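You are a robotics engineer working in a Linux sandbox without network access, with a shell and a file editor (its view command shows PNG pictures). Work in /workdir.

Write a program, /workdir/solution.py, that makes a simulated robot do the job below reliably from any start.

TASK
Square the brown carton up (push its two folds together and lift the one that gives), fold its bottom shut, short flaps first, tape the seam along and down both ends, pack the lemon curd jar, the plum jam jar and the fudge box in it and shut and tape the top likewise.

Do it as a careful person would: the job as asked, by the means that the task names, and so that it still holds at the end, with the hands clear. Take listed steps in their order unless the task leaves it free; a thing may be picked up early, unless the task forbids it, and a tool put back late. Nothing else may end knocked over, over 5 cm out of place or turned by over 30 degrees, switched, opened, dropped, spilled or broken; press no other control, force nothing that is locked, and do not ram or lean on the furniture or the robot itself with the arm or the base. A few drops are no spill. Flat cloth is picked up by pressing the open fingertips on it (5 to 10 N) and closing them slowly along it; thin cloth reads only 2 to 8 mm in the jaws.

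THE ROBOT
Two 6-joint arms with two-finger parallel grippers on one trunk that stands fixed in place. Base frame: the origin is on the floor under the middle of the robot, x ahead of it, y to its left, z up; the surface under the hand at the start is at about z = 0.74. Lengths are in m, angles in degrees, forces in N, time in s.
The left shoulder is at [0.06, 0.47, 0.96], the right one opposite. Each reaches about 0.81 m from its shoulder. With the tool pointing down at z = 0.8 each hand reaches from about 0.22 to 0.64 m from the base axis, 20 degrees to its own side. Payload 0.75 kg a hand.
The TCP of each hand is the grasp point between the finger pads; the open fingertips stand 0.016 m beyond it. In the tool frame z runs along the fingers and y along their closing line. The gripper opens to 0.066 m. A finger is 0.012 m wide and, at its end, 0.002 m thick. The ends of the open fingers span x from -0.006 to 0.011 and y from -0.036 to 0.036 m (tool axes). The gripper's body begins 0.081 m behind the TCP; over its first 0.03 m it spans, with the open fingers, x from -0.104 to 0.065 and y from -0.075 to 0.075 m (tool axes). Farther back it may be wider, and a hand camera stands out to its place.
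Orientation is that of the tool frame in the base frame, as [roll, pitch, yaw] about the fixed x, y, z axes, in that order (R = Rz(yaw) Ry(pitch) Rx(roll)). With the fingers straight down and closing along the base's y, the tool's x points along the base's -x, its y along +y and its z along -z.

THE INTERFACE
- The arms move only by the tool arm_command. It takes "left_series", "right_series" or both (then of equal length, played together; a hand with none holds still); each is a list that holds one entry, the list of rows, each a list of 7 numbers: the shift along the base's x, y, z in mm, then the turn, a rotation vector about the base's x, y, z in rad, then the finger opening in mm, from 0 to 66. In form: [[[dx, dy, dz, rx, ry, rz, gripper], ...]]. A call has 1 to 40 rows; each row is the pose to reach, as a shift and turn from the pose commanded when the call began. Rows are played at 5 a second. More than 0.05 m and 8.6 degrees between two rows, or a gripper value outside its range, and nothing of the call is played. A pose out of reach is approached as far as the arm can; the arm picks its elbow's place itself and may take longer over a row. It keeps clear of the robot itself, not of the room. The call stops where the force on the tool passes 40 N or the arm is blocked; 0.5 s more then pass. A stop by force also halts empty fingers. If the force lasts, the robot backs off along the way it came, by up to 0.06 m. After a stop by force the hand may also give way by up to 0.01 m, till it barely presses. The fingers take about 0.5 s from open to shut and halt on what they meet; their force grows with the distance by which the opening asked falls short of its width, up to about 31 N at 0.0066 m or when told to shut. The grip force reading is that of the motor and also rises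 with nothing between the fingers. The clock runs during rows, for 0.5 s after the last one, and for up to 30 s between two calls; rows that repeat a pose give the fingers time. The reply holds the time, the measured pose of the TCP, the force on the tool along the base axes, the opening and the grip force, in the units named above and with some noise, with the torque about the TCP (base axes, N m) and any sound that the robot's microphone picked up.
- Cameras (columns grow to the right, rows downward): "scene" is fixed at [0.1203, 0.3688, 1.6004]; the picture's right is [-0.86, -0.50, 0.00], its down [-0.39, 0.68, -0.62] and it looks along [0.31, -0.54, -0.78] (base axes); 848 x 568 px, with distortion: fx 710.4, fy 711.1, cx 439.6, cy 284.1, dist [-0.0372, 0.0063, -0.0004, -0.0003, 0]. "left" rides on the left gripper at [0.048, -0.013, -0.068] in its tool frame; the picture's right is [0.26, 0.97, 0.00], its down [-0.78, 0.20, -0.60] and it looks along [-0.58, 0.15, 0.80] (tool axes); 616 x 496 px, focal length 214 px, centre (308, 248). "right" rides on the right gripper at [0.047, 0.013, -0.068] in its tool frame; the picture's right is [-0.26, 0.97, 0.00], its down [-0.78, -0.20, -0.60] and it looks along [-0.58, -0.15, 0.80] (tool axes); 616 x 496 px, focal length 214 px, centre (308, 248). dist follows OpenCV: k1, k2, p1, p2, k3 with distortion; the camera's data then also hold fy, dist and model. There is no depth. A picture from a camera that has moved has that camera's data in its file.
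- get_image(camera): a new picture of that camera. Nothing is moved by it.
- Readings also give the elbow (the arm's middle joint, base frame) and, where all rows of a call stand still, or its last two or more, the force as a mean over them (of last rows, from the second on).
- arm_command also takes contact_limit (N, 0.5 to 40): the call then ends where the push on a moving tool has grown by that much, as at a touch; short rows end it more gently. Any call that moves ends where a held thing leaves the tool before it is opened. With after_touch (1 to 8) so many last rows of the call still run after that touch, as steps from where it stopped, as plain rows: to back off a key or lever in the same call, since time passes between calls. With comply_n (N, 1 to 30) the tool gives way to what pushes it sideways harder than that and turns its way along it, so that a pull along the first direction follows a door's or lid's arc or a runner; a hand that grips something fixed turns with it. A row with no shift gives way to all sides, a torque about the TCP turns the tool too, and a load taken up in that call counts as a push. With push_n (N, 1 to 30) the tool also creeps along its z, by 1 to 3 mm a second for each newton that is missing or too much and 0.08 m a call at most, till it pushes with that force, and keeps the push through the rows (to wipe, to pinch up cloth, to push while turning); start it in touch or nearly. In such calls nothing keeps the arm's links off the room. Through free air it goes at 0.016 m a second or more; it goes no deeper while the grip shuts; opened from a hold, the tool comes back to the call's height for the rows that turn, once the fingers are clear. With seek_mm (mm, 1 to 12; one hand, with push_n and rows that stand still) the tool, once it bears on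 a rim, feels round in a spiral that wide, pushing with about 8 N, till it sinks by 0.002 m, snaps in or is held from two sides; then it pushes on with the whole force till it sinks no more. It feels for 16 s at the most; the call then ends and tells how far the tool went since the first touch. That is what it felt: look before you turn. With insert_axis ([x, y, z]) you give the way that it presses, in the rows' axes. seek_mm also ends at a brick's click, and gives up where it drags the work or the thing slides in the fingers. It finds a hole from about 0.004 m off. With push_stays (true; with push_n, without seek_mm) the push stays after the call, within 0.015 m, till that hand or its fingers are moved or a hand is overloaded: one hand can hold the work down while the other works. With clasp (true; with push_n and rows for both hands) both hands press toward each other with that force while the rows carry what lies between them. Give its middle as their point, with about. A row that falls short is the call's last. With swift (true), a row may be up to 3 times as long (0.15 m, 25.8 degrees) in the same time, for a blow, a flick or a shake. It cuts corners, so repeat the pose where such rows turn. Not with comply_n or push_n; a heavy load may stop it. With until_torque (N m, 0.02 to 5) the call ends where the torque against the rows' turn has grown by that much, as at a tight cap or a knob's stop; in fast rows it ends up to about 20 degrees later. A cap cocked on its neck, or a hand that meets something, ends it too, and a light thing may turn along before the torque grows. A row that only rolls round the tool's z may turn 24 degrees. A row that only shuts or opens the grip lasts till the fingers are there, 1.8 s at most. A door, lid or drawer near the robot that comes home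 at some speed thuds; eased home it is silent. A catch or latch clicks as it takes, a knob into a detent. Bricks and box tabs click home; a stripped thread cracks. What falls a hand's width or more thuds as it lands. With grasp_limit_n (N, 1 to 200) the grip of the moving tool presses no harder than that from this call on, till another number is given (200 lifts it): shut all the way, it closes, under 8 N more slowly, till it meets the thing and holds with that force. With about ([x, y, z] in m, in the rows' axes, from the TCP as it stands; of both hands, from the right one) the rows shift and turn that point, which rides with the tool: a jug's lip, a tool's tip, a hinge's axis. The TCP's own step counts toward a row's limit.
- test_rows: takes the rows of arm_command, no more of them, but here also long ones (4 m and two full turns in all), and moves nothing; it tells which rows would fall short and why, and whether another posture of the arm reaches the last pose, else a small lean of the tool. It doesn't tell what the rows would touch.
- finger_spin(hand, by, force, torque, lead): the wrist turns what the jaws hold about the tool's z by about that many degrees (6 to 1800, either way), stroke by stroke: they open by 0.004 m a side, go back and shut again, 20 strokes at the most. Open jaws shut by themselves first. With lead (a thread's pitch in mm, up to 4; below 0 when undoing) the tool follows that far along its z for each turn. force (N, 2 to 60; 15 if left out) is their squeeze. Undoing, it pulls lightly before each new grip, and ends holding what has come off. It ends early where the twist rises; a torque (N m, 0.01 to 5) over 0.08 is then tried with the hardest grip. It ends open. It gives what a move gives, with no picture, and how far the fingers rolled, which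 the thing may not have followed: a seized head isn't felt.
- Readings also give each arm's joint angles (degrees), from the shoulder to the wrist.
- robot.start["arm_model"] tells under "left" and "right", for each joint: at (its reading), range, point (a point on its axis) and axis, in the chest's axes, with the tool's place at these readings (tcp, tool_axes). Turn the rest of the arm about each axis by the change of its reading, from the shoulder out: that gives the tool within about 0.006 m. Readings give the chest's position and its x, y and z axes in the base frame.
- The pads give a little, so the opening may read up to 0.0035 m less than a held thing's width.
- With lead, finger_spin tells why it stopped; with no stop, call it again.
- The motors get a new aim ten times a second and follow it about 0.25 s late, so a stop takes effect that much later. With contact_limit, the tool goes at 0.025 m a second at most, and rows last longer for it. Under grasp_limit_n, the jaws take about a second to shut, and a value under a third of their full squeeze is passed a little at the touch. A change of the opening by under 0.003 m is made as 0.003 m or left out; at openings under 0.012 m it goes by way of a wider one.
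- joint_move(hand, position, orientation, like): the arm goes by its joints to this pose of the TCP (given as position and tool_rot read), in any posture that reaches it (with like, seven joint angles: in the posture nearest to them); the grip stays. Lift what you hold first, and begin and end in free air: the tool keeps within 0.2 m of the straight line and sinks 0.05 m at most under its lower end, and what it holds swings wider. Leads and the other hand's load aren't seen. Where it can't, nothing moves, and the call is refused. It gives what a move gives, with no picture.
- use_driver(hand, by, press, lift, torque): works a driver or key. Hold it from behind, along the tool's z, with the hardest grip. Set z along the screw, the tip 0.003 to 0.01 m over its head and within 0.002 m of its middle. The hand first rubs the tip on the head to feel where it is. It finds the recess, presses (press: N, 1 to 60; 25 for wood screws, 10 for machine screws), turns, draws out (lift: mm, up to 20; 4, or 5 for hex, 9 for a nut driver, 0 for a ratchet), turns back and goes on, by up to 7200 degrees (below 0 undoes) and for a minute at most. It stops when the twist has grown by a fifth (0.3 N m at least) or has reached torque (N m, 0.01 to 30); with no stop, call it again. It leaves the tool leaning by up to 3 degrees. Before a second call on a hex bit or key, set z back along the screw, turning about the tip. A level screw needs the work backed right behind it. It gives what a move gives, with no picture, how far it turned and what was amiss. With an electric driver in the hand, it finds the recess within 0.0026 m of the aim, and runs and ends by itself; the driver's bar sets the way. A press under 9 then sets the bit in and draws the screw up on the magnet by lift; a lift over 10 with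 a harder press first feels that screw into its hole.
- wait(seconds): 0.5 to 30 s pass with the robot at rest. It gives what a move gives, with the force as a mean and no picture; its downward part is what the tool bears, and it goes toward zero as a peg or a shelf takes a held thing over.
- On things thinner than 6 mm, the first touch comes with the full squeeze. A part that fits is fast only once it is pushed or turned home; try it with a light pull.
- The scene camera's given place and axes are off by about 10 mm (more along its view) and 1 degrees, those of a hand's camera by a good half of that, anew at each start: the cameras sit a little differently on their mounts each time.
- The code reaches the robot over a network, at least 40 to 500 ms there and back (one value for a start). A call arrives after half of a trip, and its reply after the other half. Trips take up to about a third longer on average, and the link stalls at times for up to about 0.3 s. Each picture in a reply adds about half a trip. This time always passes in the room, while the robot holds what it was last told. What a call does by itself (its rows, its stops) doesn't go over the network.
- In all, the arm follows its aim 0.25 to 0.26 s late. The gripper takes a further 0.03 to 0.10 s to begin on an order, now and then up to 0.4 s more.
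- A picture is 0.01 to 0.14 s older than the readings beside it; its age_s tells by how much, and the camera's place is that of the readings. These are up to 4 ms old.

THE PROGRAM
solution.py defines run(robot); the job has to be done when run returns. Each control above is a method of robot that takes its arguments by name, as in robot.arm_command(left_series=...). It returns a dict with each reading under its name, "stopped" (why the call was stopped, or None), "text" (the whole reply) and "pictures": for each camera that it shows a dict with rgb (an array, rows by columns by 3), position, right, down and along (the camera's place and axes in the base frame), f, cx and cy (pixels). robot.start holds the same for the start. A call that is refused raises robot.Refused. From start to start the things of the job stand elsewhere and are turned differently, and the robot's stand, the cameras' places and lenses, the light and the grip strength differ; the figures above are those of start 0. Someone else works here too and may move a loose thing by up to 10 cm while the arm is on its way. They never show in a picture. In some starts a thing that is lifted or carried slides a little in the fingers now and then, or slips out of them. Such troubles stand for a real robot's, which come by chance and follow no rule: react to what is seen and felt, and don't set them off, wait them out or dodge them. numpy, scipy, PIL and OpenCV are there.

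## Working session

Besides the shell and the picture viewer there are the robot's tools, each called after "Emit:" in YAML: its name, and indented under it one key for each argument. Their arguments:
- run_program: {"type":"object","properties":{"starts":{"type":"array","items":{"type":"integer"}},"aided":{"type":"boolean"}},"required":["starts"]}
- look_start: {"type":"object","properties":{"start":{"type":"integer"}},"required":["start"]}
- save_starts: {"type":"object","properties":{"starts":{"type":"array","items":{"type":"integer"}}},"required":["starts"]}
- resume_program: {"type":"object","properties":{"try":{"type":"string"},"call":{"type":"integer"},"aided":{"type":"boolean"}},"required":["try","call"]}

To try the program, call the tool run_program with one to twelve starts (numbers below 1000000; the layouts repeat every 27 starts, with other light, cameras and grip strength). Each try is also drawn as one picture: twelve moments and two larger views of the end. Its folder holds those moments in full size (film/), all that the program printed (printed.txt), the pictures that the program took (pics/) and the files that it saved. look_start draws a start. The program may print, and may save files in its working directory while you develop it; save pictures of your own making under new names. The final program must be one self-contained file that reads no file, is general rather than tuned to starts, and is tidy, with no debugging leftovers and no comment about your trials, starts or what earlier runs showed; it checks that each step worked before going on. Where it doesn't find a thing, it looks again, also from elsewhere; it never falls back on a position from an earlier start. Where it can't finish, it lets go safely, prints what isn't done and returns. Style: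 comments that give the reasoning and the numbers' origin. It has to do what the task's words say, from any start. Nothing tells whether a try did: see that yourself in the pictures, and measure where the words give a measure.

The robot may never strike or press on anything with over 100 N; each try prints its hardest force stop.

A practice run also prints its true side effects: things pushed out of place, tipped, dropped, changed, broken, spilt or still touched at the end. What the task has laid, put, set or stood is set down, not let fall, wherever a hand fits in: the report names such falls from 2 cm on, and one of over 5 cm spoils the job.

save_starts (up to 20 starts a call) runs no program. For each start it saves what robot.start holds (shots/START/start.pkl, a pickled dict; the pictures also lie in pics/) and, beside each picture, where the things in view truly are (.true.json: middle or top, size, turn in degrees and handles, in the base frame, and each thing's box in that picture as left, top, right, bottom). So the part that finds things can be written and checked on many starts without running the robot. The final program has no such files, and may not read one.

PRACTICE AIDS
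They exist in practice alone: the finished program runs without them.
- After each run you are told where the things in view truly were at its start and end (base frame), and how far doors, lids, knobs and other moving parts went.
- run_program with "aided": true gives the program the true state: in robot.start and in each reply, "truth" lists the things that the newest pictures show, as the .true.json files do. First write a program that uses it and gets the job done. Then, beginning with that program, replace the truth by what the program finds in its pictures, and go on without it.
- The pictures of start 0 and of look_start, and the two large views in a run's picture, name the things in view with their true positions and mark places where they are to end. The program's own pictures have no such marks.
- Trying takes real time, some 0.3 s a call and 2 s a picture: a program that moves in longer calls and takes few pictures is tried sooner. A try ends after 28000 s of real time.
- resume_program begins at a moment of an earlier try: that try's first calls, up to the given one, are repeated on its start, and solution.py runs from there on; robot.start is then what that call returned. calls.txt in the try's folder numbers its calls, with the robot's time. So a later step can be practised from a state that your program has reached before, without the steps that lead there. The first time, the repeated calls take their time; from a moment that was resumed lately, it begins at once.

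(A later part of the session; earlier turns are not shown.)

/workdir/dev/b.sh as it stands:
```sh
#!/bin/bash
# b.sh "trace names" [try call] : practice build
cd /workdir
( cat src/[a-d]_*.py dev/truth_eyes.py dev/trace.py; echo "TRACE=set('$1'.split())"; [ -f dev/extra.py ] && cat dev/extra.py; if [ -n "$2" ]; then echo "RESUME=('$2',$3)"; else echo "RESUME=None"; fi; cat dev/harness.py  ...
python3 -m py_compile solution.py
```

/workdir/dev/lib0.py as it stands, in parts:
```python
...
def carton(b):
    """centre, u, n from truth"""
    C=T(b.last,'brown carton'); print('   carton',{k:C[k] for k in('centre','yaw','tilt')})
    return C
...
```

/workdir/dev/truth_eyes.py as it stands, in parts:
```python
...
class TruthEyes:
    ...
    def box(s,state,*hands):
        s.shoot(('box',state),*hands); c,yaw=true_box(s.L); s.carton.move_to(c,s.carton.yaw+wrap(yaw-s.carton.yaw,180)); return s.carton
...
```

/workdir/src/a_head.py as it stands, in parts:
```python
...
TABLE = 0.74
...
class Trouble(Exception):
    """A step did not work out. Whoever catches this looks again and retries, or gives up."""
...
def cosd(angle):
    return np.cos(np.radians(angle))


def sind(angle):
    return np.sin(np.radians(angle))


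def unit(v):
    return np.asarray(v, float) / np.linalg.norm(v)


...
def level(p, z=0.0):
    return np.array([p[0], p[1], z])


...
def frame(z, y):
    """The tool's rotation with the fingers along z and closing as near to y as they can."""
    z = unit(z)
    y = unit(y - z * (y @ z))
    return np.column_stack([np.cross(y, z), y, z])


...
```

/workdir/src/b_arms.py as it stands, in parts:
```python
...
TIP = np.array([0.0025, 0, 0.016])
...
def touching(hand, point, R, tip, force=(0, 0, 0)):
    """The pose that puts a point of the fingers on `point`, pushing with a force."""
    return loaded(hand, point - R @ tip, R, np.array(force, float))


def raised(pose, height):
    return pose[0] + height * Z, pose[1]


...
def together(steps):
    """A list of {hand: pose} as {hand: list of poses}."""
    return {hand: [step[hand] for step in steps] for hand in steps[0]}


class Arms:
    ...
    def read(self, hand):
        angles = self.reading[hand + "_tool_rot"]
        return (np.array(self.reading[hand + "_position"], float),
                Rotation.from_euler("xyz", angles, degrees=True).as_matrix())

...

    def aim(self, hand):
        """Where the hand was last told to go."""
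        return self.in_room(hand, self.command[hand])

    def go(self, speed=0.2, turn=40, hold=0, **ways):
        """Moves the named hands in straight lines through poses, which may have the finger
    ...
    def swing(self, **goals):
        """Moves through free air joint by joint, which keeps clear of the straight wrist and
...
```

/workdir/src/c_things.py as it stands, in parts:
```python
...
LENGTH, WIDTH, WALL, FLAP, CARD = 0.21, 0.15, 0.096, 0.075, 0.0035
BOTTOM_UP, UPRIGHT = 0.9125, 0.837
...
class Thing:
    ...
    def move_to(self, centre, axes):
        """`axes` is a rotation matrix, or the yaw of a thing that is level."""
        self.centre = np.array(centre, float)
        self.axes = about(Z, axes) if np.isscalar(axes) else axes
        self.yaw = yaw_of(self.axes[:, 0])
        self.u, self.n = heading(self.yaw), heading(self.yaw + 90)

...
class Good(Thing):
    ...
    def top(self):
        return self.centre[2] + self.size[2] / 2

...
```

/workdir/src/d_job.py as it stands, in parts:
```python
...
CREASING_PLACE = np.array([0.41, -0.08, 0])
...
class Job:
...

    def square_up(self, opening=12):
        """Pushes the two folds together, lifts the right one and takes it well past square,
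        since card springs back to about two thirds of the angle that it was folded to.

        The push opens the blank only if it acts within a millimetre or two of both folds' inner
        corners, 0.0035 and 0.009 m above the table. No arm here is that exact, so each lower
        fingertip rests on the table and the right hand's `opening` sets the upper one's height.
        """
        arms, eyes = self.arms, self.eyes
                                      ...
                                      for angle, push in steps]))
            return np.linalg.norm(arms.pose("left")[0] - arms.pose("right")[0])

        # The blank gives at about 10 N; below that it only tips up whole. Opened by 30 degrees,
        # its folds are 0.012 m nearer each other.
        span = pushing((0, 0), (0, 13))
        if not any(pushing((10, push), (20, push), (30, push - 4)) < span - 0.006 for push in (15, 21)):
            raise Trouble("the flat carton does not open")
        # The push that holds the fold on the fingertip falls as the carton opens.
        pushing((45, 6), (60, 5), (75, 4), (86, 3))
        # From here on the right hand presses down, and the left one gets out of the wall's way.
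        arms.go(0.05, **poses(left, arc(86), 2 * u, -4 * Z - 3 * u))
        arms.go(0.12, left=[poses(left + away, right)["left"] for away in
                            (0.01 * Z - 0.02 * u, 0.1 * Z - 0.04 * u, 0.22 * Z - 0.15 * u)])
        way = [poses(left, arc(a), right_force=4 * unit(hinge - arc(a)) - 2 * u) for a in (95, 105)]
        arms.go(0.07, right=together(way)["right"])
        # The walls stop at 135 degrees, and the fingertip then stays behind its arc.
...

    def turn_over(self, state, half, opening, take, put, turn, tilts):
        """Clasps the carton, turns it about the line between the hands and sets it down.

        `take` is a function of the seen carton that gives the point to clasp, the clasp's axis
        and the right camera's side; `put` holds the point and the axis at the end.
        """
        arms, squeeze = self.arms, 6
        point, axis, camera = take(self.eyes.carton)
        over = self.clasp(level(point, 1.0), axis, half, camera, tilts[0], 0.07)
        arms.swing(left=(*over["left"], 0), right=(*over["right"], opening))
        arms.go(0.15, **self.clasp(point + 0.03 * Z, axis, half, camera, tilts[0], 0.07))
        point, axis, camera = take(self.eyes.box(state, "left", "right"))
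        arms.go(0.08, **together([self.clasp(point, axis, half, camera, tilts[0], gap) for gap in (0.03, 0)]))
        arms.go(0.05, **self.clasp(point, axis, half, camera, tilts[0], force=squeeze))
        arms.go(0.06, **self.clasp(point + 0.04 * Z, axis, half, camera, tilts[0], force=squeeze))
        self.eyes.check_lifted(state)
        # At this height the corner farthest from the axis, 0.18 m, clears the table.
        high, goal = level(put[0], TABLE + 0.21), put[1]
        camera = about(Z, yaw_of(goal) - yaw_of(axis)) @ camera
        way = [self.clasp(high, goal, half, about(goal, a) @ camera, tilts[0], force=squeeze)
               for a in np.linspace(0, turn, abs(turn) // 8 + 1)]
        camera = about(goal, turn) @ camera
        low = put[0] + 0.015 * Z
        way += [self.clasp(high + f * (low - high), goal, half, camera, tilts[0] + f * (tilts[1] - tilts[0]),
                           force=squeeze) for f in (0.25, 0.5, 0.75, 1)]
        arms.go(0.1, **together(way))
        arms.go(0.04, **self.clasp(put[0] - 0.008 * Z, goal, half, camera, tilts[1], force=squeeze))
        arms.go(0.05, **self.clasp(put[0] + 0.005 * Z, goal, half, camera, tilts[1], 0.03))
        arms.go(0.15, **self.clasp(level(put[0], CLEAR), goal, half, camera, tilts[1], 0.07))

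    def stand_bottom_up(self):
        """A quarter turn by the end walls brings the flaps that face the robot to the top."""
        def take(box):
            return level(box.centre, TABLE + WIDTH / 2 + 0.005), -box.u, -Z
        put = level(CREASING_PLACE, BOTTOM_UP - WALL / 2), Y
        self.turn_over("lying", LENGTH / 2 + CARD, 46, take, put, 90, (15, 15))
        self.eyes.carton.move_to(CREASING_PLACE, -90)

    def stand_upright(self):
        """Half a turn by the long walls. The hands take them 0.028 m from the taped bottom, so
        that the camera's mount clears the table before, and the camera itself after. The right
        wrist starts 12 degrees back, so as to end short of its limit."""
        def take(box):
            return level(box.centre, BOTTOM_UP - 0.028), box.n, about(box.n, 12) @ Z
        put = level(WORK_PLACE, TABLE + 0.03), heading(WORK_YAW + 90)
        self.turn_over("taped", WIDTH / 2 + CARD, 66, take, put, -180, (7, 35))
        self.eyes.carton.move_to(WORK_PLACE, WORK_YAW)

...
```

```bash
cd /workdir && python3 - <<'EOF'
s=open('src/d_job.py').read()
a=s.index('    def square_up(self'); b=s.index('        # The push that holds the fold on the fingertip falls')
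new='''    def square_up(self, height=0.0075):
        """Pushes the two folds together, lifts the right one and takes it well past square,
        since card springs back to about two thirds of the angle that it was folded to.

        The push opens the blank only if it acts within a millimetre or two of both folds' inner
        corners, 0.0035 and 0.009 m above the table. No arm here is that exact, so both hands
        first feel for the table. The left fingertips stay on it as a stop; the right ones push
        at `height` above it.
        """
        arms, eyes = self.arms, self.eyes

        def poses(left, right, left_force=0 * Z, right_force=0 * Z):
            u = eyes.carton.u
            return {"left": (*touching("left", left, frame(u * sind(38) - Z * cosd(38), -Z), TIP, left_force), 0),
                    "right": (*touching("right", right, frame(-u * sind(38) - Z * cosd(38), Z), TIP, right_force), 0)}

        def beside_folds():
            flat = eyes.carton
            middle = level(flat.centre, TABLE + 0.0012)
            return flat.u, middle - (LENGTH / 2 + 0.014) * flat.u, middle + (LENGTH / 2 + WIDTH + 0.014) * flat.u

        u, left, right = beside_folds()
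        arms.swing(**poses(left + 0.1 * Z, right + 0.1 * Z))
        eyes.flat("left", "right")
        u, left, right = beside_folds()
        arms.go(0.12, **poses(left + 0.02 * Z, right + 0.02 * Z))
        arms.go(0.04, **poses(left, right, -5 * Z, -5 * Z))
        for hand, pose in poses(left, right).items():
            shift, turn = arms.error[hand]
            arms.error[hand] = shift + (pose[0][2] - arms.pose(hand)[0][2]) * Z, turn

        # The right hand slides the blank against the left fingertips, keeping its height.
        right, lead = level(right, TABLE + height), 0.006
        for way, push in ((0, 0), (0.012, 0), (0.025, 2)):
            for _ in range(5):
                arms.go(0.04, right=raised(poses(left, right - way * u, right_force=-push * u)["right"], lead))
                miss = right[2] - arms.point("right", TIP)[2]
                if abs(miss) < 0.001:
                    break
                lead += miss
        left, right = arms.point("left", TIP), arms.point("right", TIP)
        hinge = level(right - WIDTH * u, TABLE + CARD)

        def arc(angle):
            return hinge + WIDTH * (u * cosd(angle) + Z * sind(angle))

        def pushing(*steps):
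            arms.go(0.05, **together([poses(left, arc(angle) if angle else right + lead * Z, push * u - 3 * Z,
                                            push * unit(left - arc(angle))) for angle, push in steps]))
            return np.linalg.norm(arms.point("left", TIP) - arms.point("right", TIP))

        # The blank gives at about 10 N; below that it only tips up whole. Opened by 30 degrees,
        # its folds are 0.012 m nearer each other.
        span = pushing((0, 13))
        if not any(pushing((10, push), (20, push), (30, push - 4)) < span - 0.006 for push in (15, 22)):
            raise Trouble("the flat carton does not open")
'''
s=s[:a]+new+s[b:]
open('src/d_job.py','w').write(s)
s=open('src/b_arms.py').read()
s=s.replace('''    def aim(self, hand):''','''    def point(self, hand, tip):
        """Where a point of the hand, given in tool axes, has got to."""
        p, R = self.pose(hand)
        return p + R @ tip

    def aim(self, hand):''')
open('src/b_arms.py','w').write(s)
EOF
bash dev/b.sh "$(cat dev/tr)" 057_start11 115
```

```text
(no output)
```

Emit:
resume_program:
  try: "057_start11"
  call: 115
  aided: true

```text
start 11: the program ran to its end; ended at 236 s after 55 calls; force stops 0; side effects: none; picture: runs/060_start11/film.png
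truly, at the start (base frame, m): brown carton middle [0.494, -0.057, 0.742], turned -88.0 degrees; lemon curd jar middle [0.336, 0.157, 0.772], turned 67.0 degrees; brown carton inside top [0.452, -0.058, 0.818], turned -88.0 degrees; plum jam jar middle [0.69, 0.217, 0.772], turned 40.0 degrees; fudge box middle [0.558, 0.223, 0.757], turned 90.0 degrees; brown carton left bottom flap middle [0.411, -0.029, 0.748], turned to 0.0 degrees (shut 90.0, open 0.0); brown carton front bottom flap middle [0.408, -0.06, 0.742], turned to 0.0 degrees (shut 90.0, open 0.0); brown carton back bottom flap middle [0.413, -0.209, 0.751], turned to 0.0 degrees (shut 90.0, open 0.0); brown carton left wall middle [0.493, -0.027, 0.748], turned to 2.0 degrees (shut 90.0, open 0.0); brown carton right bottom flap middle [0.418, -0.239, 0.744], turned to -0.0 degrees (shut 90.0, open 0.0); brown carton back wall middle [0.499, -0.207, 0.751], turned to 178.0 degrees (shut 90.0, open 0.0); brown carton left top flap middle [0.576, -0.024, 0.748], turned to 0.0 degrees (shut 90.0, open 0.0); brown carton right wall middle [0.5, -0.237, 0.744], turned to 2.0 degrees (shut 90.0, open 0.0); brown carton front top flap middle [0.581, -0.054, 0.742], turned to 0.0 degrees (shut 90.0, open 0.0); brown carton back top flap middle [0.586, -0.204, 0.751], turned to 0.0 degrees (shut 90.0, open 0.0)
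truly, at the end (base frame, m): brown carton middle [0.409, 0.064, 0.742], turned -90.0 degrees; brown carton inside top [0.367, 0.064, 0.818], turned -90.0 degrees; brown carton back wall middle [0.409, -0.023, 0.868], turned to 125.5 degrees (shut 90.0, open 0.0); brown carton left wall middle [0.409, 0.127, 0.806], turned to 54.5 degrees (shut 90.0, open 0.0); brown carton back top flap middle [0.495, -0.023, 0.868], turned to 0.0 degrees (shut 90.0, open 0.0); brown carton back bottom flap middle [0.322, -0.023, 0.868], turned to 0.0 degrees (shut 90.0, open 0.0); brown carton right wall middle [0.409, -0.086, 0.804], turned to 54.5 degrees (shut 90.0, open 0.0); brown carton left bottom flap middle [0.326, 0.127, 0.806], turned to 0.0 degrees (shut 90.0, open 0.0); brown carton left top flap middle [0.491, 0.127, 0.806], turned to 0.0 degrees (shut 90.0, open 0.0); brown carton right top flap middle [0.491, -0.086, 0.804], turned to -0.0 degrees (shut 90.0, open 0.0); brown carton right bottom flap middle [0.326, -0.086, 0.804], turned to 0.0 degrees (shut 90.0, open 0.0); brown carton front bottom flap middle [0.322, 0.064, 0.742], turned to 0.1 degrees (shut 90.0, open 0.0); brown carton front top flap middle [0.495, 0.064, 0.742], turned to 0.0 degrees (shut 90.0, open 0.0); carton leaflet middle [0.812, -0.106, 0.873], turned -85.0 degrees; red tape gun middle [0.549, -0.487, 0.769], turned -13.0 degrees
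truly, parts that move: brown carton left bottom flap turns from 90 (shut) to 0 (open) degrees: 0 at the start, 0 to 0 on the way, 0 at the end; brown carton front bottom flap turns from 90 (shut) to 0 (open) degrees: 0 at the start, 0 to 0.1 on the way, 0.1 at the end; brown carton back bottom flap turns from 90 (shut) to 0 (open) degrees: 0 at the start, 0 to 0 on the way, 0 at the end; brown carton left wall turns from 90 (shut) to 0 (open) degrees: 2 at the start, 2 to 135.1 on the way, 54.5 at the end; brown carton right bottom flap turns from 90 (shut) to 0 (open) degrees: -0 at the start, -0 to -0 on the way, 0 at the end; brown carton back wall turns from 90 (shut) to 0 (open) degrees: 178 at the start, 45 to 178 on the way, 125.5 at the end; brown carton left top flap turns from 90 (shut) to 0 (open) degrees: 0 at the start, 0 to 0 on the way, 0 at the end; brown carton right wall turns from 90 (shut) to 0 (open) degrees: 2 at the start, 2 to 135.1 on the way, 54.5 at the end
<run_path>.Trouble: the right hand cannot reach [0.33 0.02 1.02]
```

```bash
cd /workdir && sed -n '/live from here/,$p' runs/060_start11/out.txt | cut -c1-220 | head -70
```

```text
======== live from here
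[115] t=153.8 look ('flat',) C[0.406, -0.034, 0.742] y-85 t0 lw=2 
[116] square_up:603 l [394  98 853] e[-3  4 -1] F[-5  3  2] w0 r [ 430 -312  852] e[-3 -1 -2] F[ 7  0 -3] w0  C[0.406, -0.034, 0.742] y-85 t0 lw=2 
[119] t=162.1 look ('flat',) C[0.406, -0.034, 0.742] y-85 t0 lw=2 
[120] square_up:606 l [396  96 778] e[-1  1  4] F[0 0 3] w0 r [ 429 -311  780] e[-4  0  6] F[-1 -1  3] w0  C[0.406, -0.034, 0.742] y-85 t0 lw=2 
[121] square_up:607 l [392  99 751] e[-1  0  8] F[-3  5 10] w0 r [ 426 -314  756] e[-3  0  9] F[-5 -2 11] w0  C[0.406, -0.034, 0.742] y-85 t0 lw=2 
[122] square_up:616 r [ 426 -313  762] e[-7 -1 -4] F[ 2  1 -6] w0  C[0.406, -0.034, 0.742] y-85 t0 lw=2 
[123] square_up:616 r [ 426 -312  762] e[-7 -1 -2] F[ 2 -1 -2] w0  C[0.406, -0.034, 0.742] y-85 t0 lw=2 
[124] square_up:616 r [ 426 -312  763] e[-6 -1  1] F[-1  0  1] w0  C[0.406, -0.034, 0.742] y-85 t0 lw=2 
[125] square_up:616 r [ 427 -312  763] e[-5  0  4] F[-2  0  2] w0  C[0.406, -0.034, 0.742] y-85 t0 lw=2 
[126] square_up:616 r [ 427 -312  761] e[-5 -1  5] F[-3  0  3] w0  C[0.406, -0.034, 0.742] y-85 t0 lw=2 
[127] square_up:616 r [ 426 -302  760] e[-5 -3  4] F[-5 -2  3] w0  C[0.406, -0.033, 0.742] y-85 t0 lw=2 
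[128] square_up:616 r [ 425 -288  760] e[-3 -6  4] F[-1 -3  3] w0  C[0.406, -0.019, 0.742] y-87 t0 lw=2 
[129] square_up:634 l [392  99 754] e[20 24 -6] F[ 5 10  3] w0 r [ 422 -287  760] e[ 12 -31  -1] F[  7 -15   0] w0  C[0.407, -0.019, 0.742] y-86 t0 lw=2 
[130] square_up:635 l [392  99 754] e[16 20 -4] F[ 2 10  4] w0 r [ 416 -269  828] e[  7 -26  -4] F[  1 -11  -1] w0  C[0.405, -0.019, 0.742] y-87 t0 lw=28 
[131] square_up:638 l [391  99 754] e[5 4 4] F[2 2 6] w0 r [ 411 -152  909] e[ 3 -9  6] F[-4 -6  6] w0  C[0.407, -0.02, 0.743] y-86 t1 lw=85 
[132] square_up:640 l [391  99 754] e[ 1  5 -2] F[ 3  0 -1] w0 r [ 411 -150  909] e[ 5 -7 11] F[-1 -4  9] w0  C[0.407, -0.02, 0.743] y-86 t1 lw=85 
[133] square_up:641 l [378 248 968] e[-1  0 -5] F[ 2 -1 -3] w0  C[0.406, -0.02, 0.742] y-86 t0 lw=85 
[134] square_up:644 r [406 -99 906] e[ 1  0 14] F[-4 -3 10] w0  C[0.406, -0.019, 0.742] y-86 t0 lw=104 
[135] square_up:647 r [392 -68 888] e[-8  7 13] F[-2  1  5] w0  C[0.405, -0.031, 0.742] y-84 t0 lw=122 
[136] square_up:647 r [396 -58 868] e[-2 -5  6] F[-7 -7  7] w0  C[0.408, -0.047, 0.742] y-83 t0 lw=135 
[137] square_up:647 r [408 -52 867] e[ 11 -10  16] F[-3 -8 15] w0  C[0.407, -0.041, 0.742] y-84 t0 lw=135 
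[138] square_up:647 r [411 -40 867] e[16 -9 27] F[ -6 -13  21] w0  C[0.407, -0.03, 0.742] y-85 t0 lw=135 
[139] square_up:650 r [ 414 -190  988] e[-3 -1 -9] F[ 1  2 -4] w0  C[0.407, -0.029, 0.742] y-85 t0 lw=85 
[142] t=193.9 look ('box', 'lying') C[0.407, -0.029, 0.742] y-85 t0 lw=85 
[143] turn_over:677 l [ 386  161 1004] e[-3  2  0] F[-5  2  0] w0 r [ 425 -230 1003] e[0 0 5] F[1 1 2] w46  C[0.407, -0.029, 0.742] y-85 t0 lw=85 
[144] turn_over:678 l [389 159 860] e[0 0 5] F[0 1 2] w0 r [ 420 -230  853] e[-6  0  5] F[-5  0  2] w46  C[0.407, -0.029, 0.742] y-85 t0 lw=85 
[147] t=201.0 look ('box', 'lying') C[0.407, -0.029, 0.742] y-85 t0 lw=85 
[148] turn_over:680 l [392  93 825] e[-3  3  0] F[-4  5  4] w0 r [ 414 -164  822] e[-5 -4  4] F[-5 -4  4] w46  C[0.407, -0.026, 0.742] y-84 t0 lw=85 
[149] turn_over:681 l [393  92 825] e[ 7 14 -4] F[-5 10  3] w0 r [ 416 -163  822] e[  7 -16   1] F[-4 -9  4] w46  C[0.408, -0.026, 0.742] y-84 t0 lw=85 
[150] turn_over:682 l [386  85 856] e[ -1   6 -13] F[-1  1 -4] w0 r [ 411 -154  853] e[ 2 -7 -7] F[ 7  0 -6] w46  C[0.396, 0.0, 0.76] y-82 t10 lw=60 
[151] t=205.8 look ('lifted', 'lying') C[0.396, 0.0, 0.76] y-82 t10 lw=60 
[152] turn_over:693 l [398  33 890] e[1 1 2] F[0 0 3] w0 r [ 399 -197  886] e[-3 -3  6] F[-4 -2  5] w46  C[0.401, 0.024, 0.742] y-87 t0 lw=51 
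[153] turn_over:694 l [398  32 869] e[0 0 4] F[2 0 3] w0 r [ 399 -197  863] e[-2 -3  6] F[-5 -2  4] w46  C[0.406, 0.045, 0.747] y-88 t3 lw=42 
[154] turn_over:695 l [408  75 863] e[ -2   0 -11] F[ 7 -4 -4] w0 r [ 406 -236  865] e[-2  0 -4] F[ 6  2 -6] w46  C[0.407, 0.051, 0.742] y-89 t0 lw=47 
[155] turn_over:696 l [409 115 981] e[ -1   0 -13] F[ 1 -1 -4] w0 r [ 408 -275  987] e[ 0  0 -3] F[ 5  1 -3] w46  C[0.407, 0.051, 0.742] y-89 t0 lw=54 
[159] t=222.4 look ('box', 'bottom up') C[0.407, 0.051, 0.742] y-89 t0 lw=54 
[160] crease:747 l [402 105 914] e[-1 -1  4] F[1 0 3] w66 r [405 -90 914] e[-3  0  5] F[0 1 3] w66  C[0.407, 0.051, 0.742] y-89 t0 lw=54 
[161] crease:749 l [402 106 883] e[0 0 5] F[1 0 2] w60 r [406 -93 884] e[-1 -2  6] F[1 1 5] w60  C[0.407, 0.058, 0.742] y-89 t0 lw=50 
[162] crease:751 l [402 107 882] e[ 0 -1  1] F[ 2 -3  1] w40 r [406 -95 881] e[-1 -2  1] F[4 2 2] w40  C[0.407, 0.062, 0.742] y-89 t0 lw=49 
[163] crease:751 l [401 112 878] e[-1  0 -3] F[ 5 -4  0] w26 r [ 406 -100  877] e[-1 -3 -4] F[6 6 1] w26  C[0.407, 0.064, 0.742] y-89 t0 lw=48 
[164] crease:751 l [400 116 874] e[-2  1 -8] F[ 2 -3 -3] w19 r [ 404 -100  876] e[-2 -1 -5] F[ 6  6 -2] w19  C[0.408, 0.064, 0.742] y-89 t0 lw=48 
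[165] crease:751 l [400 116 874] e[-2  0 -8] F[ 6 -7 -3] w14 r [ 404 -102  875] e[-3 -1 -7] F[ 8  8 -1] w14  C[0.409, 0.064, 0.742] y-90 t0 lw=47 
[166] crease:752 l [401 111 880] e[-3  4 -9] F[-1  0 -3] w60 r [404 -97 880] e[-5 -5 -8] F[-2 -2 -3] w60  C[0.409, 0.064, 0.742] y-90 t0 lw=48 
[167] crease:753 l [ 408  176 1022] e[ 3 -2 -7] F[ 6 -6  1] w66 r [ 414 -161 1023] e[ 1  2 -6] F[6 6 2] w66  C[0.409, 0.064, 0.742] y-90 t0 lw=54 
[170] t=235.7 look ('box', 'creased') C[0.409, 0.064, 0.742] y-90 t0 lw=54 
Traceback (most recent call last):
  File "solution.py", line 1228, in run
    try: _run(REC)
         ~~~~^^^^^
  File "solution.py", line 1066, in run
    Job(robot).work()
    ~~~~~~~~~~~~~~~^^
  File "solution.py", line 1049, in work
    self.turn_to_work_place()
    ~~~~~~~~~~~~~~~~~~~~~~~^^
  File "solution.py", line 775, in turn_to_work_place
    arms.swing(left=(np.array([0.38, 0.15, 1.05]), slanted(-Y, 40, True)),
    ~~~~~~~~~~^^^^^^^^^^^^^^^^^^^^^^^^^^^^^^^^^^^^^^^^^^^^^^^^^^^^^^^^^^^^
  File "solution.py", line 257, in swing
    ends = {hand: (inverse(hand, *self.aim(hand)), inverse(hand, *goal[:2]))
                                                   ~~~~~~~^^^^^^^^^^^^^^^^^
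  File "solution.py", line 113, in inverse
    raise Trouble(f"the {hand} hand cannot reach {np.round(p, 2)}")
<run_path>.Trouble: the right hand cannot reach [0.33 0.02 1.02]
```

```bash
cd /workdir && grep -n "def flip1" -A32 runs/053_start11/solution.py | tail -36; grep -n "def flip2" -A40 dev/*.py | head -60
```

```text
246:def flip1(b):
247-    C=T(b.last,'brown carton'); c=np.array(C['centre']); a=np.radians(C['yaw'])
248-    u=np.array([np.cos(a),np.sin(a),0]); c[2]=0.74+0.10; n=np.cross(Z,u); F=6; c=c-0.022*n
249-    P=clasp_pose(c,u,-n,0.1085,0,0.02)
250-    Q={h:ik(h,P[h][0]+0.10*Z-0.02*u*SIDE[h],P[h][1],False) for h in P}; print(Q)
251-    b.grip=dict(left=66,right=66); jgo(b,**Q); brief(b,'over'); print(qnow(b,'left'),qnow(b,'right'))
252-    b.go(**P); brief(b,'beside')
253-    P=clasp_pose(c,u,-n,0.1085,0); b.go(**P,v=0.05); brief(b,'touch')
254-    b.go(**squeeze(P,u,F),v=0.05); brief(b,'squeeze')
255-    b.go(**squeeze(clasp_pose(c+0.04*Z,u,-n,0.1085,0),u,F),v=0.05); brief(b,'lift')
256-    c1=np.array([0.42,-0.08,0.74+0.195]); u1=np.array([0,-1.,0]); n=np.cross(Z,u1)
257-    b.go(**squeeze(clasp_pose(c1,u1,-n,0.1085,0),u1,F),v=0.08); brief(b,'lift')
258-    W=[squeeze(clasp_pose(c1,u1,rot([0,1,0],a)@-n,0.1085,0),u1,F) for a in range(6,91,6)]
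259-    b.go(**{h:[w[h] for w in W] for h in SIDE}); brief(b,'turned')
260-    b.pic('scene'); m=Z
261-    c1[2]=0.74+0.1465+0.01
262-    b.go(**squeeze(clasp_pose(c1,u1,m,0.1085,0),u1,F),v=0.05); brief(b,'down')
263-    c1[2]=0.74+0.1465-0.005
264-    b.go(**squeeze(clasp_pose(c1,u1,m,0.1085,0),u1,F),v=0.05); brief(b,'down')
265-    b.go(**clasp_pose(c1,u1,m,0.1085,0,0.02),v=0.05); brief(b,'release')
266-    b.go(**clasp_pose(c1+0.16*Z,u1,m,0.1085,0,0.06),v=0.1); brief(b,'up')
267-    b.pic('scene'); b.take(b.r.wait(seconds=0.5))
268-def run(robot):
269-    b=Bot(robot); square(b); flip1(b); b.truth(sub='wall')
270-def way(f,L): 
271-    W=[f(*x) for x in L]; return {h:[w[h] for w in W] for h in W[0]}
272-def shorts(b):
273-    c,u=tube(b); print('tube',c,u); n=np.cross(Z,u)
274-    def pt(s,hh,g=66,F=0,Fz=0):
275-        o={}
276-        for h in SIDE:
277-            d=u*SIDE[h]; H=c-0.105*d; H[2]=0.909
278-            R=frame(-Z+0.18*d+0.15*n,-u); k=R[:,1]*np.sign(R[:,1]@d)
dev/g1.py:11:def flip2(b):
dev/g1.py-12-    c,u,n=box(b,0.88); half=0.0785; F=6
dev/g1.py-13-    b.go(right=(b.cmd['right'][0]+0.12*Z,None))
dev/g1.py-14-    P=clasp(c+0.12*Z,n,Z,half,0,0.05); b.grip=dict(left=66,right=66)
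dev/g1.py-15-    Q={h:ik(h,*P[h],False) for h in P}; print(Q); jgo(b,**Q); brief(b,'over')
dev/g1.py-16-    b.go(**clasp(c,n,Z,half,0,0.025),v=0.1); brief(b,'beside')
dev/g1.py-17-    b.go(**clasp(c,n,Z,half,0),v=0.05); brief(b,'touch')
dev/g1.py-18-    b.go(**clasp(c,n,Z,half,0,F=F),v=0.05); brief(b,'squeeze'); b.pic('scene')
dev/g1.py-19-    b.go(**clasp(c+0.04*Z,n,Z,half,0,F=F),v=0.05); b.pic('scene'); b.take(b.r.wait(seconds=0.5)); brief(b,'lift')
dev/g1.py-20-    if T(b.last,'brown carton')['centre'][2]<0.87: raise RuntimeError('no lift')
dev/g1.py-21-    a=np.radians(PSI2); u1=np.array([np.cos(a),np.sin(a),0]); n1=np.cross(Z,u1); c1=SPOT2+0.96*Z
dev/g1.py-22-    b.go(**clasp(c1,n1,Z,half,0,F=F),v=0.08); brief(b,'level'); b.pic('scene')
dev/g1.py-23-    W=[clasp(c1,n1,rot(n1,-a)@Z,half,0,F=F) for a in range(6,181,6)]
dev/g1.py-24-    print([np.round(ik(h,*w[h],False)) for w in W[::14] for h in SIDE])
dev/g1.py-25-    b.go(**ways(W)); brief(b,'turned'); b.pic('scene')
dev/g1.py-26-    c1[2]=0.7745
dev/g1.py-27-    b.go(**ways([clasp(c1+z*Z,n1,-Z,half,t,F=F) for z,t in ((0.14,8),(0.1,16),(0.06,24),(0.015,32))]),v=0.08); brief(b,'low'); b.pic('scene')
dev/g1.py-28-    b.go(**clasp(c1-0.008*Z,n1,-Z,half,32,F=F),v=0.04); brief(b,'down')
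dev/g1.py-29-    b.go(**clasp(c1,n1,-Z,half,32,0.025),v=0.05); brief(b,'release')
dev/g1.py-30-    b.go(**clasp(c1+0.17*Z,n1,-Z,half,32,0.07),v=0.1); b.pic('scene'); b.take(b.r.wait(seconds=0.5)); brief(b,'up')
dev/g1.py-31-PSI2=-20; SPOT2=np.array([0.39,-0.06,0])
dev/g1.py-32-def spread(b):
dev/g1.py-33-    c,u,n=box(b,0.836)
dev/g1.py-34-    def pt(s,hh,F=0,Fz=0):
dev/g1.py-35-        o={}
dev/g1.py-36-        for h in SIDE:
dev/g1.py-37-            d=n*SIDE[h]; H=c+0.075*d
dev/g1.py-38-            R=frame(-Z-(0.6 if h=='left' else 0.3)*d,n)
dev/g1.py-39-            o[h]=loaded(h,H+s*d+hh*Z-R@[0.0025,-0.033*SIDE[h],0.016],R,F*d-Fz*Z)+(66,)
dev/g1.py-40-        return o
dev/g1.py-41-    P=pt(-0.02,0.11); Q={h:ik(h,*P[h][:2],False) for h in P}; print(Q); jgo(b,**Q); brief(b,'over')
dev/g1.py-42-    b.go(**pt(-0.02,0.055),v=0.08); brief(b,'in'); b.pic('scene')
dev/g1.py-43-    L=[]
dev/g1.py-44-    for a,r in ((0,0.055),(15,0.055),(30,0.055),(50,0.055),(70,0.055),(90,0.055),(105,0.055)):
dev/g1.py-45-        a=np.radians(a); M=0.2*min(1,a/0.3)
dev/g1.py-46-        L.append(pt(r*np.sin(a),r*np.cos(a)+0.002,M/r*np.cos(a),(M/r+1)*np.sin(a)))
dev/g1.py-47-    b.go(**ways(L[:4]),v=0.06); b.pic('scene'); b.take(b.r.wait(seconds=0.5)); brief(b,'half')
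dev/g1.py-48-    b.go(**ways(L[4:]),v=0.06); b.pic('scene'); b.take(b.r.wait(seconds=0.5)); brief(b,'fold')
dev/g1.py-49-    b.go(**ways([pt(0.055,0.01),pt(0.04,0.05),pt(0.03,0.12)]),v=0.08); b.pic('scene'); b.take(b.r.wait(seconds=2)); brief(b,'off')
dev/g1.py-50-def run(robot):
dev/g1.py-51-    b=Bot(robot); square(b); flip1(b); shorts(b); turn(b); longs(b); fetch(b); tape(b,0.9145); ends(b,0.9145); putback(b); flip2(b); spread(b)
```

View /workdir/runs/060_start11/film.png

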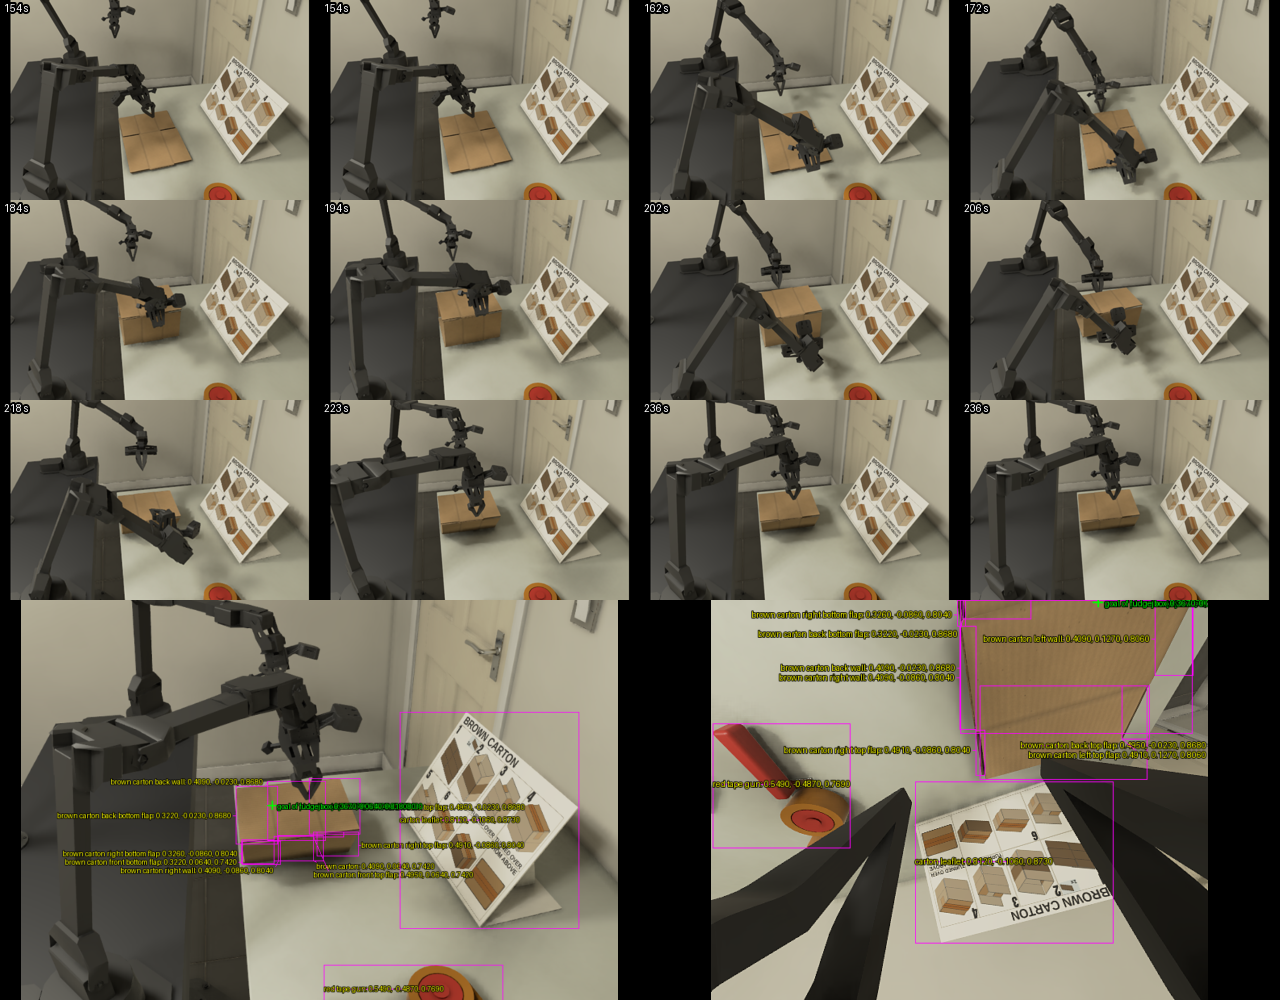

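```bash
cd /workdir && python3 - <<'EOF'
s=open('src/d_job.py').read()
a=s.index('    def stand_bottom_up(self'); b=s.index('    def stand_upright(self')
new='''    def stand_bottom_up(self):
        """A quarter turn by the end walls brings the flaps that face the robot to the top. The
        right fingertips start one above the other, so that the open carton cannot shear, and
        0.02 m above its middle, so that the gripper's rail clears the table."""
        def take(box):
            return level(box.centre, TABLE + WIDTH / 2 + CARD / 2 + 0.02), -box.u, box.n
        put = level(CREASING_PLACE + 0.02 * X, BOTTOM_UP - WALL / 2), Y
        self.turn_over("lying", LENGTH / 2 + CARD, take, put, 90, (15, 15))
        self.eyes.carton.move_to(CREASING_PLACE, -90)

'''
s=s[:a]+new+s[b:]
s=s.replace('def turn_over(self, state, half, opening, take,','def turn_over(self, state, half, take,').replace('right=(*over["right"], opening))','right=(*over["right"], 66))').replace('WIDTH / 2 + CARD, 66, take','WIDTH / 2 + CARD, take')
open('src/d_job.py','w').write(s)
s=open('dev/dry.py').read()
s=s.replace("LOG=[]","Job.square_up_=Job.square_up\nLOG=[]")
open('dev/dry.py','w').write(s)
EOF
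python3 dev/dry.py all 11 | cut -c1-220
```

```text
  ! right [('turn_over', 693), ('stand_bottom_up', 705)] arms.go(0.1, **together(way)) reach 0.349 q [  14   21    0  121   99   68 -179] p [ 0.42 -0.19  0.94]
  ! right [('shut_long_flaps', 806), ('shut_bottom', 834)] arms.go(0.08, right=[self.straddling(top, along, *step) for  reach 0.321 q [ 46   6   0 127  52  16  24] p [ 0.33 -0.13  0.89]
  ! right [('shut_long_flaps', 814), ('shut_bottom', 834)] arms.go(right=[self.straddling(top, along, 0.02, 0.03), self reach 0.313 q [ 45   2   0 129  48  17  28] p [ 0.32 -0.15  0.91]
  ! left [('turn_over', 694), ('stand_upright', 715)] arms.go(0.04, **self.clasp(put[0] - 0.008 * Z, goal, half, c reach 0.554 q [  39   64    0   59   65   63 -114] p [ 0.41 -0.02  0.76]
  ! right [('shut_long_flaps', 806), ('shut_top', 874)] arms.go(0.08, right=[self.straddling(top, along, *step) for  reach 0.333 q [ 36  21   0 125  92  18 -25] p [ 0.38 -0.16  0.81]
11 calls 285 time 663 ['rl40', 'lf0[0.33 0.09]', 'rf20', 'lp40[0.33 0.09]', 'rp20']
    ('work', 'left') reach 0.568 q6 75 margin 22 low 0.924
    ('work', 'right') reach 0.520 q6 49 margin 15 low 0.923
    ('clear_goods', 'left') reach 0.566 q6 24 margin 14 low 0.775
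    ('clear_goods', 'right') reach 0.569 q6 24 margin 12 low 0.765
    ('slide_flat', 'right') reach 0.504 q6 33 margin 25 low 0.758
    ('square_up', 'left') reach 0.426 q6 32 margin 28 low 0.721
    ('square_up', 'right') reach 0.485 q6 36 margin 29 low 0.730
    ('stand_bottom_up', 'left') reach 0.464 q6 43 margin 33 low 0.819
    ('stand_bottom_up', 'right') reach 0.421 q6 60 margin -4 low 0.756
    ('crease_bottom', 'left') reach 0.556 q6 55 margin 29 low 0.869
    ('crease_bottom', 'right') reach 0.452 q6 48 margin 46 low 0.879
    ('turn_to_work_place', 'left') reach 0.528 q6 58 margin 49 low 1.009
    ('turn_to_work_place', 'right') reach 0.540 q6 71 margin 35 low 0.944
    ('shut_bottom', 'left') reach 0.534 q6 49 margin 19 low 0.802
    ('shut_bottom', 'right') reach 0.499 q6 16 margin 40 low 0.869
    ('fetch_gun', 'right') reach 0.472 q6 23 margin 7 low 0.768
    ('tape', 'left') reach 0.535 q6 59 margin 11 low 0.728
    ('tape', 'right') reach 0.529 q6 26 margin 12 low 0.833
    ('return_gun', 'right') reach 0.472 q6 22 margin 7 low 0.762
    ('stand_upright', 'left') reach 0.557 q6 63 margin 6 low 0.746
    ('stand_upright', 'right') reach 0.410 q6 41 margin 13 low 0.746
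    ('spread_long_flaps', 'left') reach 0.552 q6 29 margin 30 low 0.785
    ('spread_long_flaps', 'right') reach 0.413 q6 25 margin 41 low 0.820
    ('pack', 'left') reach 0.487 q6 51 margin 42 low 0.971
    ('pack', 'right') reach 0.579 q6 42 margin 22 low 0.764
    ('shut_top', 'left') reach 0.571 q6 56 margin 11 low 0.728
    ('shut_top', 'right') reach 0.555 q6 18 margin 30 low 0.793
```

```bash
cd /workdir && python3 - <<'EOF'
s=open('src/d_job.py').read()
a=s.index('    def stand_bottom_up(self'); b=s.index('    def stand_upright(self')
new='''    def stand_bottom_up(self):
        """A quarter turn by the end walls brings the flaps that face the robot to the top. The
        right fingertips start one above the other, so that the open carton cannot shear. They
        take it 0.02 m above its middle and 0.025 m toward those flaps, so that the gripper's
        rail clears the table before, and the camera's mount after."""
        def take(box):
            return level(box.centre, TABLE + (WIDTH + CARD) / 2 + 0.02) - 0.025 * box.n, -box.u, -box.n
        put = level(CREASING_PLACE + 0.02 * X, BOTTOM_UP - WALL / 2 + 0.025), Y
        self.turn_over("lying", LENGTH / 2 + CARD, take, put, 90, (10, 5))
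        self.eyes.carton.move_to(CREASING_PLACE, -90)

'''
s=s[:a]+new+s[b:]
open('src/d_job.py','w').write(s)
EOF
python3 dev/dry.py all 11 | cut -c1-220 | grep -i "stand_bottom"; bash dev/b.sh "$(cat dev/tr)" 060_start11 142; sed -n 1,12p runs/060_start11/calls.txt | cut -c1-150; tail -3 runs/060_start11/calls.txt | cut -c1-150
```

```text
    ('stand_bottom_up', 'left') reach 0.464 q6 43 margin 36 low 0.819
    ('stand_bottom_up', 'right') reach 0.422 q6 61 margin 21 low 0.754
1 2.3 s arm_command
2 2.4 s get_image
3 2.5 s get_image
4 2.7 s get_image
5 5.8 s arm_command
6 9.8 s arm_command
7 9.9 s get_image
8 10.0 s get_image
9 11.3 s arm_command
10 11.4 s get_image
11 11.6 s get_image
12 12.5 s arm_command
168 235.9 s get_image
169 236.1 s get_image
170 236.2 s get_image
```

Emit:
resume_program:
  try: "060_start11"
  call: 142
  aided: true

```text
start 11: the program ran to its end; ended at 262 s after 41 calls; force stops 0; side effects: none; picture: runs/061_start11/film.png
truly, at the start (base frame, m): brown carton middle [0.494, -0.057, 0.742], turned -88.0 degrees; lemon curd jar middle [0.336, 0.157, 0.772], turned 67.0 degrees; brown carton inside top [0.452, -0.058, 0.818], turned -88.0 degrees; plum jam jar middle [0.69, 0.217, 0.772], turned 40.0 degrees; fudge box middle [0.558, 0.223, 0.757], turned 90.0 degrees; brown carton left bottom flap middle [0.411, -0.029, 0.748], turned to 0.0 degrees (shut 90.0, open 0.0); brown carton front bottom flap middle [0.408, -0.06, 0.742], turned to 0.0 degrees (shut 90.0, open 0.0); brown carton back bottom flap middle [0.413, -0.209, 0.751], turned to 0.0 degrees (shut 90.0, open 0.0); brown carton left wall middle [0.493, -0.027, 0.748], turned to 2.0 degrees (shut 90.0, open 0.0); brown carton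 right bottom flap middle [0.418, -0.239, 0.744], turned to -0.0 degrees (shut 90.0, open 0.0); brown carton back wall middle [0.499, -0.207, 0.751], turned to 178.0 degrees (shut 90.0, open 0.0); brown carton left top flap middle [0.576, -0.024, 0.748], turned to 0.0 degrees (shut 90.0, open 0.0); brown carton right wall middle [0.5, -0.237, 0.744], turned to 2.0 degrees (shut 90.0, open 0.0); brown carton front top flap middle [0.581, -0.054, 0.742], turned to 0.0 degrees (shut 90.0, open 0.0); brown carton back top flap middle [0.586, -0.204, 0.751], turned to 0.0 degrees (shut 90.0, open 0.0)
truly, at the end (base frame, m): brown carton middle [0.42, 0.014, 0.742], turned -89.0 degrees; brown carton inside top [0.378, 0.013, 0.818], turned -89.0 degrees; plum jam jar middle [0.363, -0.685, 0.772], turned -74.0 degrees; fudge box middle [0.47, -0.683, 0.757], turned -58.0 degrees; brown carton back wall middle [0.423, -0.073, 0.868], turned to 125.5 degrees (shut 90.0, open 0.0); brown carton back bottom flap middle [0.336, -0.075, 0.868], turned to 0.1 degrees (shut 90.0, open 0.0); brown carton back top flap middle [0.509, -0.071, 0.868], turned to 0.0 degrees (shut 90.0, open 0.0); brown carton left wall middle [0.419, 0.077, 0.806], turned to 54.5 degrees (shut 90.0, open 0.0); brown carton left bottom flap middle [0.336, 0.075, 0.806], turned to 0.0 degrees (shut 90.0, open 0.0); brown carton left top flap middle [0.501, 0.079, 0.806], turned to 0.0 degrees (shut 90.0, open 0.0); brown carton right wall middle [0.424, -0.136, 0.804], turned to 54.5 degrees (shut 90.0, open 0.0); brown carton right bottom flap middle [0.342, -0.138, 0.804], turned to 0.0 degrees (shut 90.0, open 0.0); brown carton right top flap middle [0.507, -0.134, 0.804], turned to -0.0 degrees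 (shut 90.0, open 0.0); brown carton front bottom flap middle [0.334, 0.012, 0.742], turned to 0.1 degrees (shut 90.0, open 0.0); brown carton front top flap middle [0.507, 0.016, 0.742], turned to 0.7 degrees (shut 90.0, open 0.0); carton leaflet middle [0.812, -0.106, 0.873], turned -85.0 degrees
truly, parts that move: brown carton left bottom flap turns from 90 (shut) to 0 (open) degrees: 0 at the start, 0 to 0 on the way, 0 at the end; brown carton front bottom flap turns from 90 (shut) to 0 (open) degrees: 0 at the start, 0 to 0.1 on the way, 0.1 at the end; brown carton back bottom flap turns from 90 (shut) to 0 (open) degrees: 0 at the start, 0 to 0.1 on the way, 0.1 at the end; brown carton left wall turns from 90 (shut) to 0 (open) degrees: 2 at the start, 2 to 135.1 on the way, 54.5 at the end; brown carton right bottom flap turns from 90 (shut) to 0 (open) degrees: -0 at the start, -0 to -0 on the way, 0 at the end; brown carton back wall turns from 90 (shut) to 0 (open) degrees: 178 at the start, 45 to 178 on the way, 125.5 at the end; brown carton left top flap turns from 90 (shut) to 0 (open) degrees: 0 at the start, 0 to 0 on the way, 0 at the end; brown carton right wall turns from 90 (shut) to 0 (open) degrees: 2 at the start, 2 to 135.1 on the way, 54.5 at the end
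<run_path>.Trouble: a pose was out of reach
```

```bash
cd /workdir && sed -n '/live from here/,$p' runs/061_start11/out.txt | cut -c1-220 | head -90
```

```text
======== live from here
[142] t=193.9 look ('box', 'lying') C[0.407, -0.029, 0.742] y-85 t0 lw=85 
[143] turn_over:677 l [ 363  158 1007] e[-1  2  2] F[-2  0  1] w0 r [ 397 -232 1005] e[0 0 5] F[2 0 2] w66  C[0.407, -0.029, 0.742] y-85 t0 lw=85 
[144] turn_over:678 l [364 157 876] e[1 0 5] F[1 1 3] w0 r [ 392 -232  872] e[-5  0  6] F[-6  0  3] w66  C[0.407, -0.029, 0.742] y-85 t0 lw=85 
[147] t=202.3 look ('box', 'lying') C[0.407, -0.029, 0.742] y-85 t0 lw=85 
[148] turn_over:680 l [368  90 841] e[-3  3  0] F[-4  6  3] w0 r [ 387 -165  841] e[-4 -3  4] F[-6 -4  5] w66  C[0.407, -0.027, 0.742] y-85 t0 lw=87 
[149] turn_over:681 l [368  89 842] e[ 6 12 -4] F[-3  9  2] w0 r [ 387 -164  842] e[  5 -12   4] F[-4 -9  4] w66  C[0.411, -0.034, 0.742] y-86 t0 lw=90 
[150] turn_over:682 l [366  89 871] e[  3  11 -14] F[ 0  6 -5] w0 r [ 388 -162  873] e[  5 -11  -5] F[ 7 -2 -6] w66  C[0.412, -0.034, 0.757] y-86 t8 lw=82 
[151] t=206.9 look ('lifted', 'lying') C[0.412, -0.034, 0.757] y-86 t8 lw=82 
[152] turn_over:693 l [416  31 914] e[-1  0  2] F[1 0 3] w0 r [ 418 -193  915] e[-3  0  6] F[-2  0  3] w66  C[0.418, -0.008, 0.742] y-87 t0 lw=75 
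[153] turn_over:694 l [416  31 893] e[-1  0  4] F[1 0 3] w0 r [ 418 -193  889] e[-4  0  3] F[-5 -2  4] w66  C[0.418, -0.008, 0.742] y-87 t0 lw=60 
[154] turn_over:695 l [430  75 887] e[  0   0 -12] F[ 8 -6 -4] w0 r [ 428 -234  895] e[-1  1 -4] F[ 6  1 -5] w66  C[0.418, -0.008, 0.742] y-87 t0 lw=60 
[155] turn_over:696 l [430 115 979] e[  0   0 -15] F[ 1 -1 -5] w0 r [ 430 -274  992] e[ 1  1 -3] F[ 5  1 -4] w66  C[0.418, -0.008, 0.742] y-87 t0 lw=60 
[159] t=223.7 look ('box', 'bottom up') C[0.418, -0.008, 0.742] y-87 t0 lw=60 
[160] crease:750 l [414  52 911] e[-1  0  4] F[0 0 3] w66 r [ 421 -142  915] e[-3  1  5] F[1 1 3] w66  C[0.418, -0.008, 0.742] y-87 t0 lw=60 
[161] crease:752 l [414  54 879] e[0 0 3] F[ 2 -1  2] w60 r [ 422 -146  885] e[-1 -2  6] F[2 2 5] w60  C[0.419, 0.009, 0.742] y-87 t0 lw=51 
[162] crease:754 l [412  55 877] e[ 0 -1 -1] F[0 0 2] w40 r [ 422 -147  883] e[-1 -1  2] F[3 3 3] w40  C[0.419, 0.013, 0.742] y-88 t0 lw=51 
[163] crease:754 l [412  58 874] e[-1  0 -5] F[ 3 -5  1] w26 r [ 421 -150  881] e[-2 -1 -1] F[5 4 0] w26  C[0.42, 0.013, 0.742] y-88 t0 lw=50 
[164] crease:754 l [411  62 870] e[ -1   1 -10] F[ 7 -7 -1] w19 r [ 420 -153  878] e[-3 -2 -5] F[7 6 1] w19  C[0.42, 0.014, 0.742] y-88 t0 lw=48 
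[165] crease:754 l [410  63 868] e[ -2   0 -12] F[ 7 -9 -2] w14 r [ 420 -155  877] e[-3 -1 -7] F[ 8  6 -1] w14  C[0.42, 0.014, 0.742] y-89 t0 lw=48 
[166] crease:755 l [412  57 879] e[-2  3 -8] F[ 3 -1  0] w60 r [ 420 -150  882] e[-4 -5 -7] F[ 0  0 -2] w60  C[0.42, 0.014, 0.742] y-89 t0 lw=49 
[167] crease:756 l [ 415  122 1019] e[  3  -3 -10] F[ 8 -7  2] w66 r [ 429 -216 1018] e[ -1   0 -11] F[ 1  0 -4] w66  C[0.42, 0.014, 0.742] y-89 t0 lw=54 
[170] t=236.6 look ('box', 'creased') C[0.42, 0.014, 0.742] y-89 t0 lw=54 
[171] turn_to_work_place:778 l [ 382  149 1044] e[ 2 -1 -6] F[ 7 -3  0] w66 r [ 343  -32 1020] e[-2 -1  0] F[ -8 -12  -6] w50  C[0.42, 0.014, 0.742] y-89 t0 lw=54 
[173] t=240.4 look ('box', 'creased') C[0.42, 0.014, 0.742] y-89 t0 lw=54 
[174] turn_to_work_place:781 r [343 -32 927] e[-2 -1 -9] F[ 8 11  0] w50  C[0.42, 0.014, 0.742] y-89 t0 lw=54 
[175] turn_to_work_place:782 r [343 -32 927] e[-1 -1 -9] F[ 7 11  2] w0  C[0.42, 0.014, 0.742] y-89 t0 lw=54 
[176] turn_to_work_place:783 r [ 360 -161  931] e[-1  0 -4] F[ 6  6 -1] w0  C[0.42, 0.014, 0.742] y-89 t0 lw=54 
[177] turn_to_work_place:784 r [ 359 -162  931] e[-2 -1 -4] F[8 7 0] w30  C[0.42, 0.014, 0.742] y-89 t0 lw=54 
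[178] turn_to_work_place:785 r [ 360 -161 1015] e[ -1   0 -10] F[ 0  0 -3] w30  C[0.42, 0.014, 0.742] y-89 t0 lw=54 
[182] t=259.6 look ('box', 'creased') C[0.42, 0.014, 0.742] y-89 t0 lw=54 
[183] TROUBLE in ['shut_bottom', 'work'] 833 a pose was out of reach
Traceback (most recent call last):
  File "solution.py", line 1231, in run
    try: _run(REC)
         ~~~~^^^^^
  File "solution.py", line 1069, in run
    Job(robot).work()
    ~~~~~~~~~~~~~~~^^
  File "solution.py", line 1053, in work
    self.shut_bottom()
    ~~~~~~~~~~~~~~~~^^
  File "solution.py", line 833, in shut_bottom
    arms.go(0.1, left=clamp(0))
    ~~~~~~~^^^^^^^^^^^^^^^^^^^^
  File "solution.py", line 232, in go
    self.play({hand: way[first:first + 40] for hand, way in rows.items()})
    ~~~~~~~~~^^^^^^^^^^^^^^^^^^^^^^^^^^^^^^^^^^^^^^^^^^^^^^^^^^^^^^^^^^^^^
  File "solution.py", line 1161, in _traced
    try: _play(s,rows,**kw)
         ~~~~~^^^^^^^^^^^^^
  File "solution.py", line 252, in play
    raise Trouble(self.reading["stopped"] or "a pose was out of reach")
<run_path>.Trouble: a pose was out of reach
```

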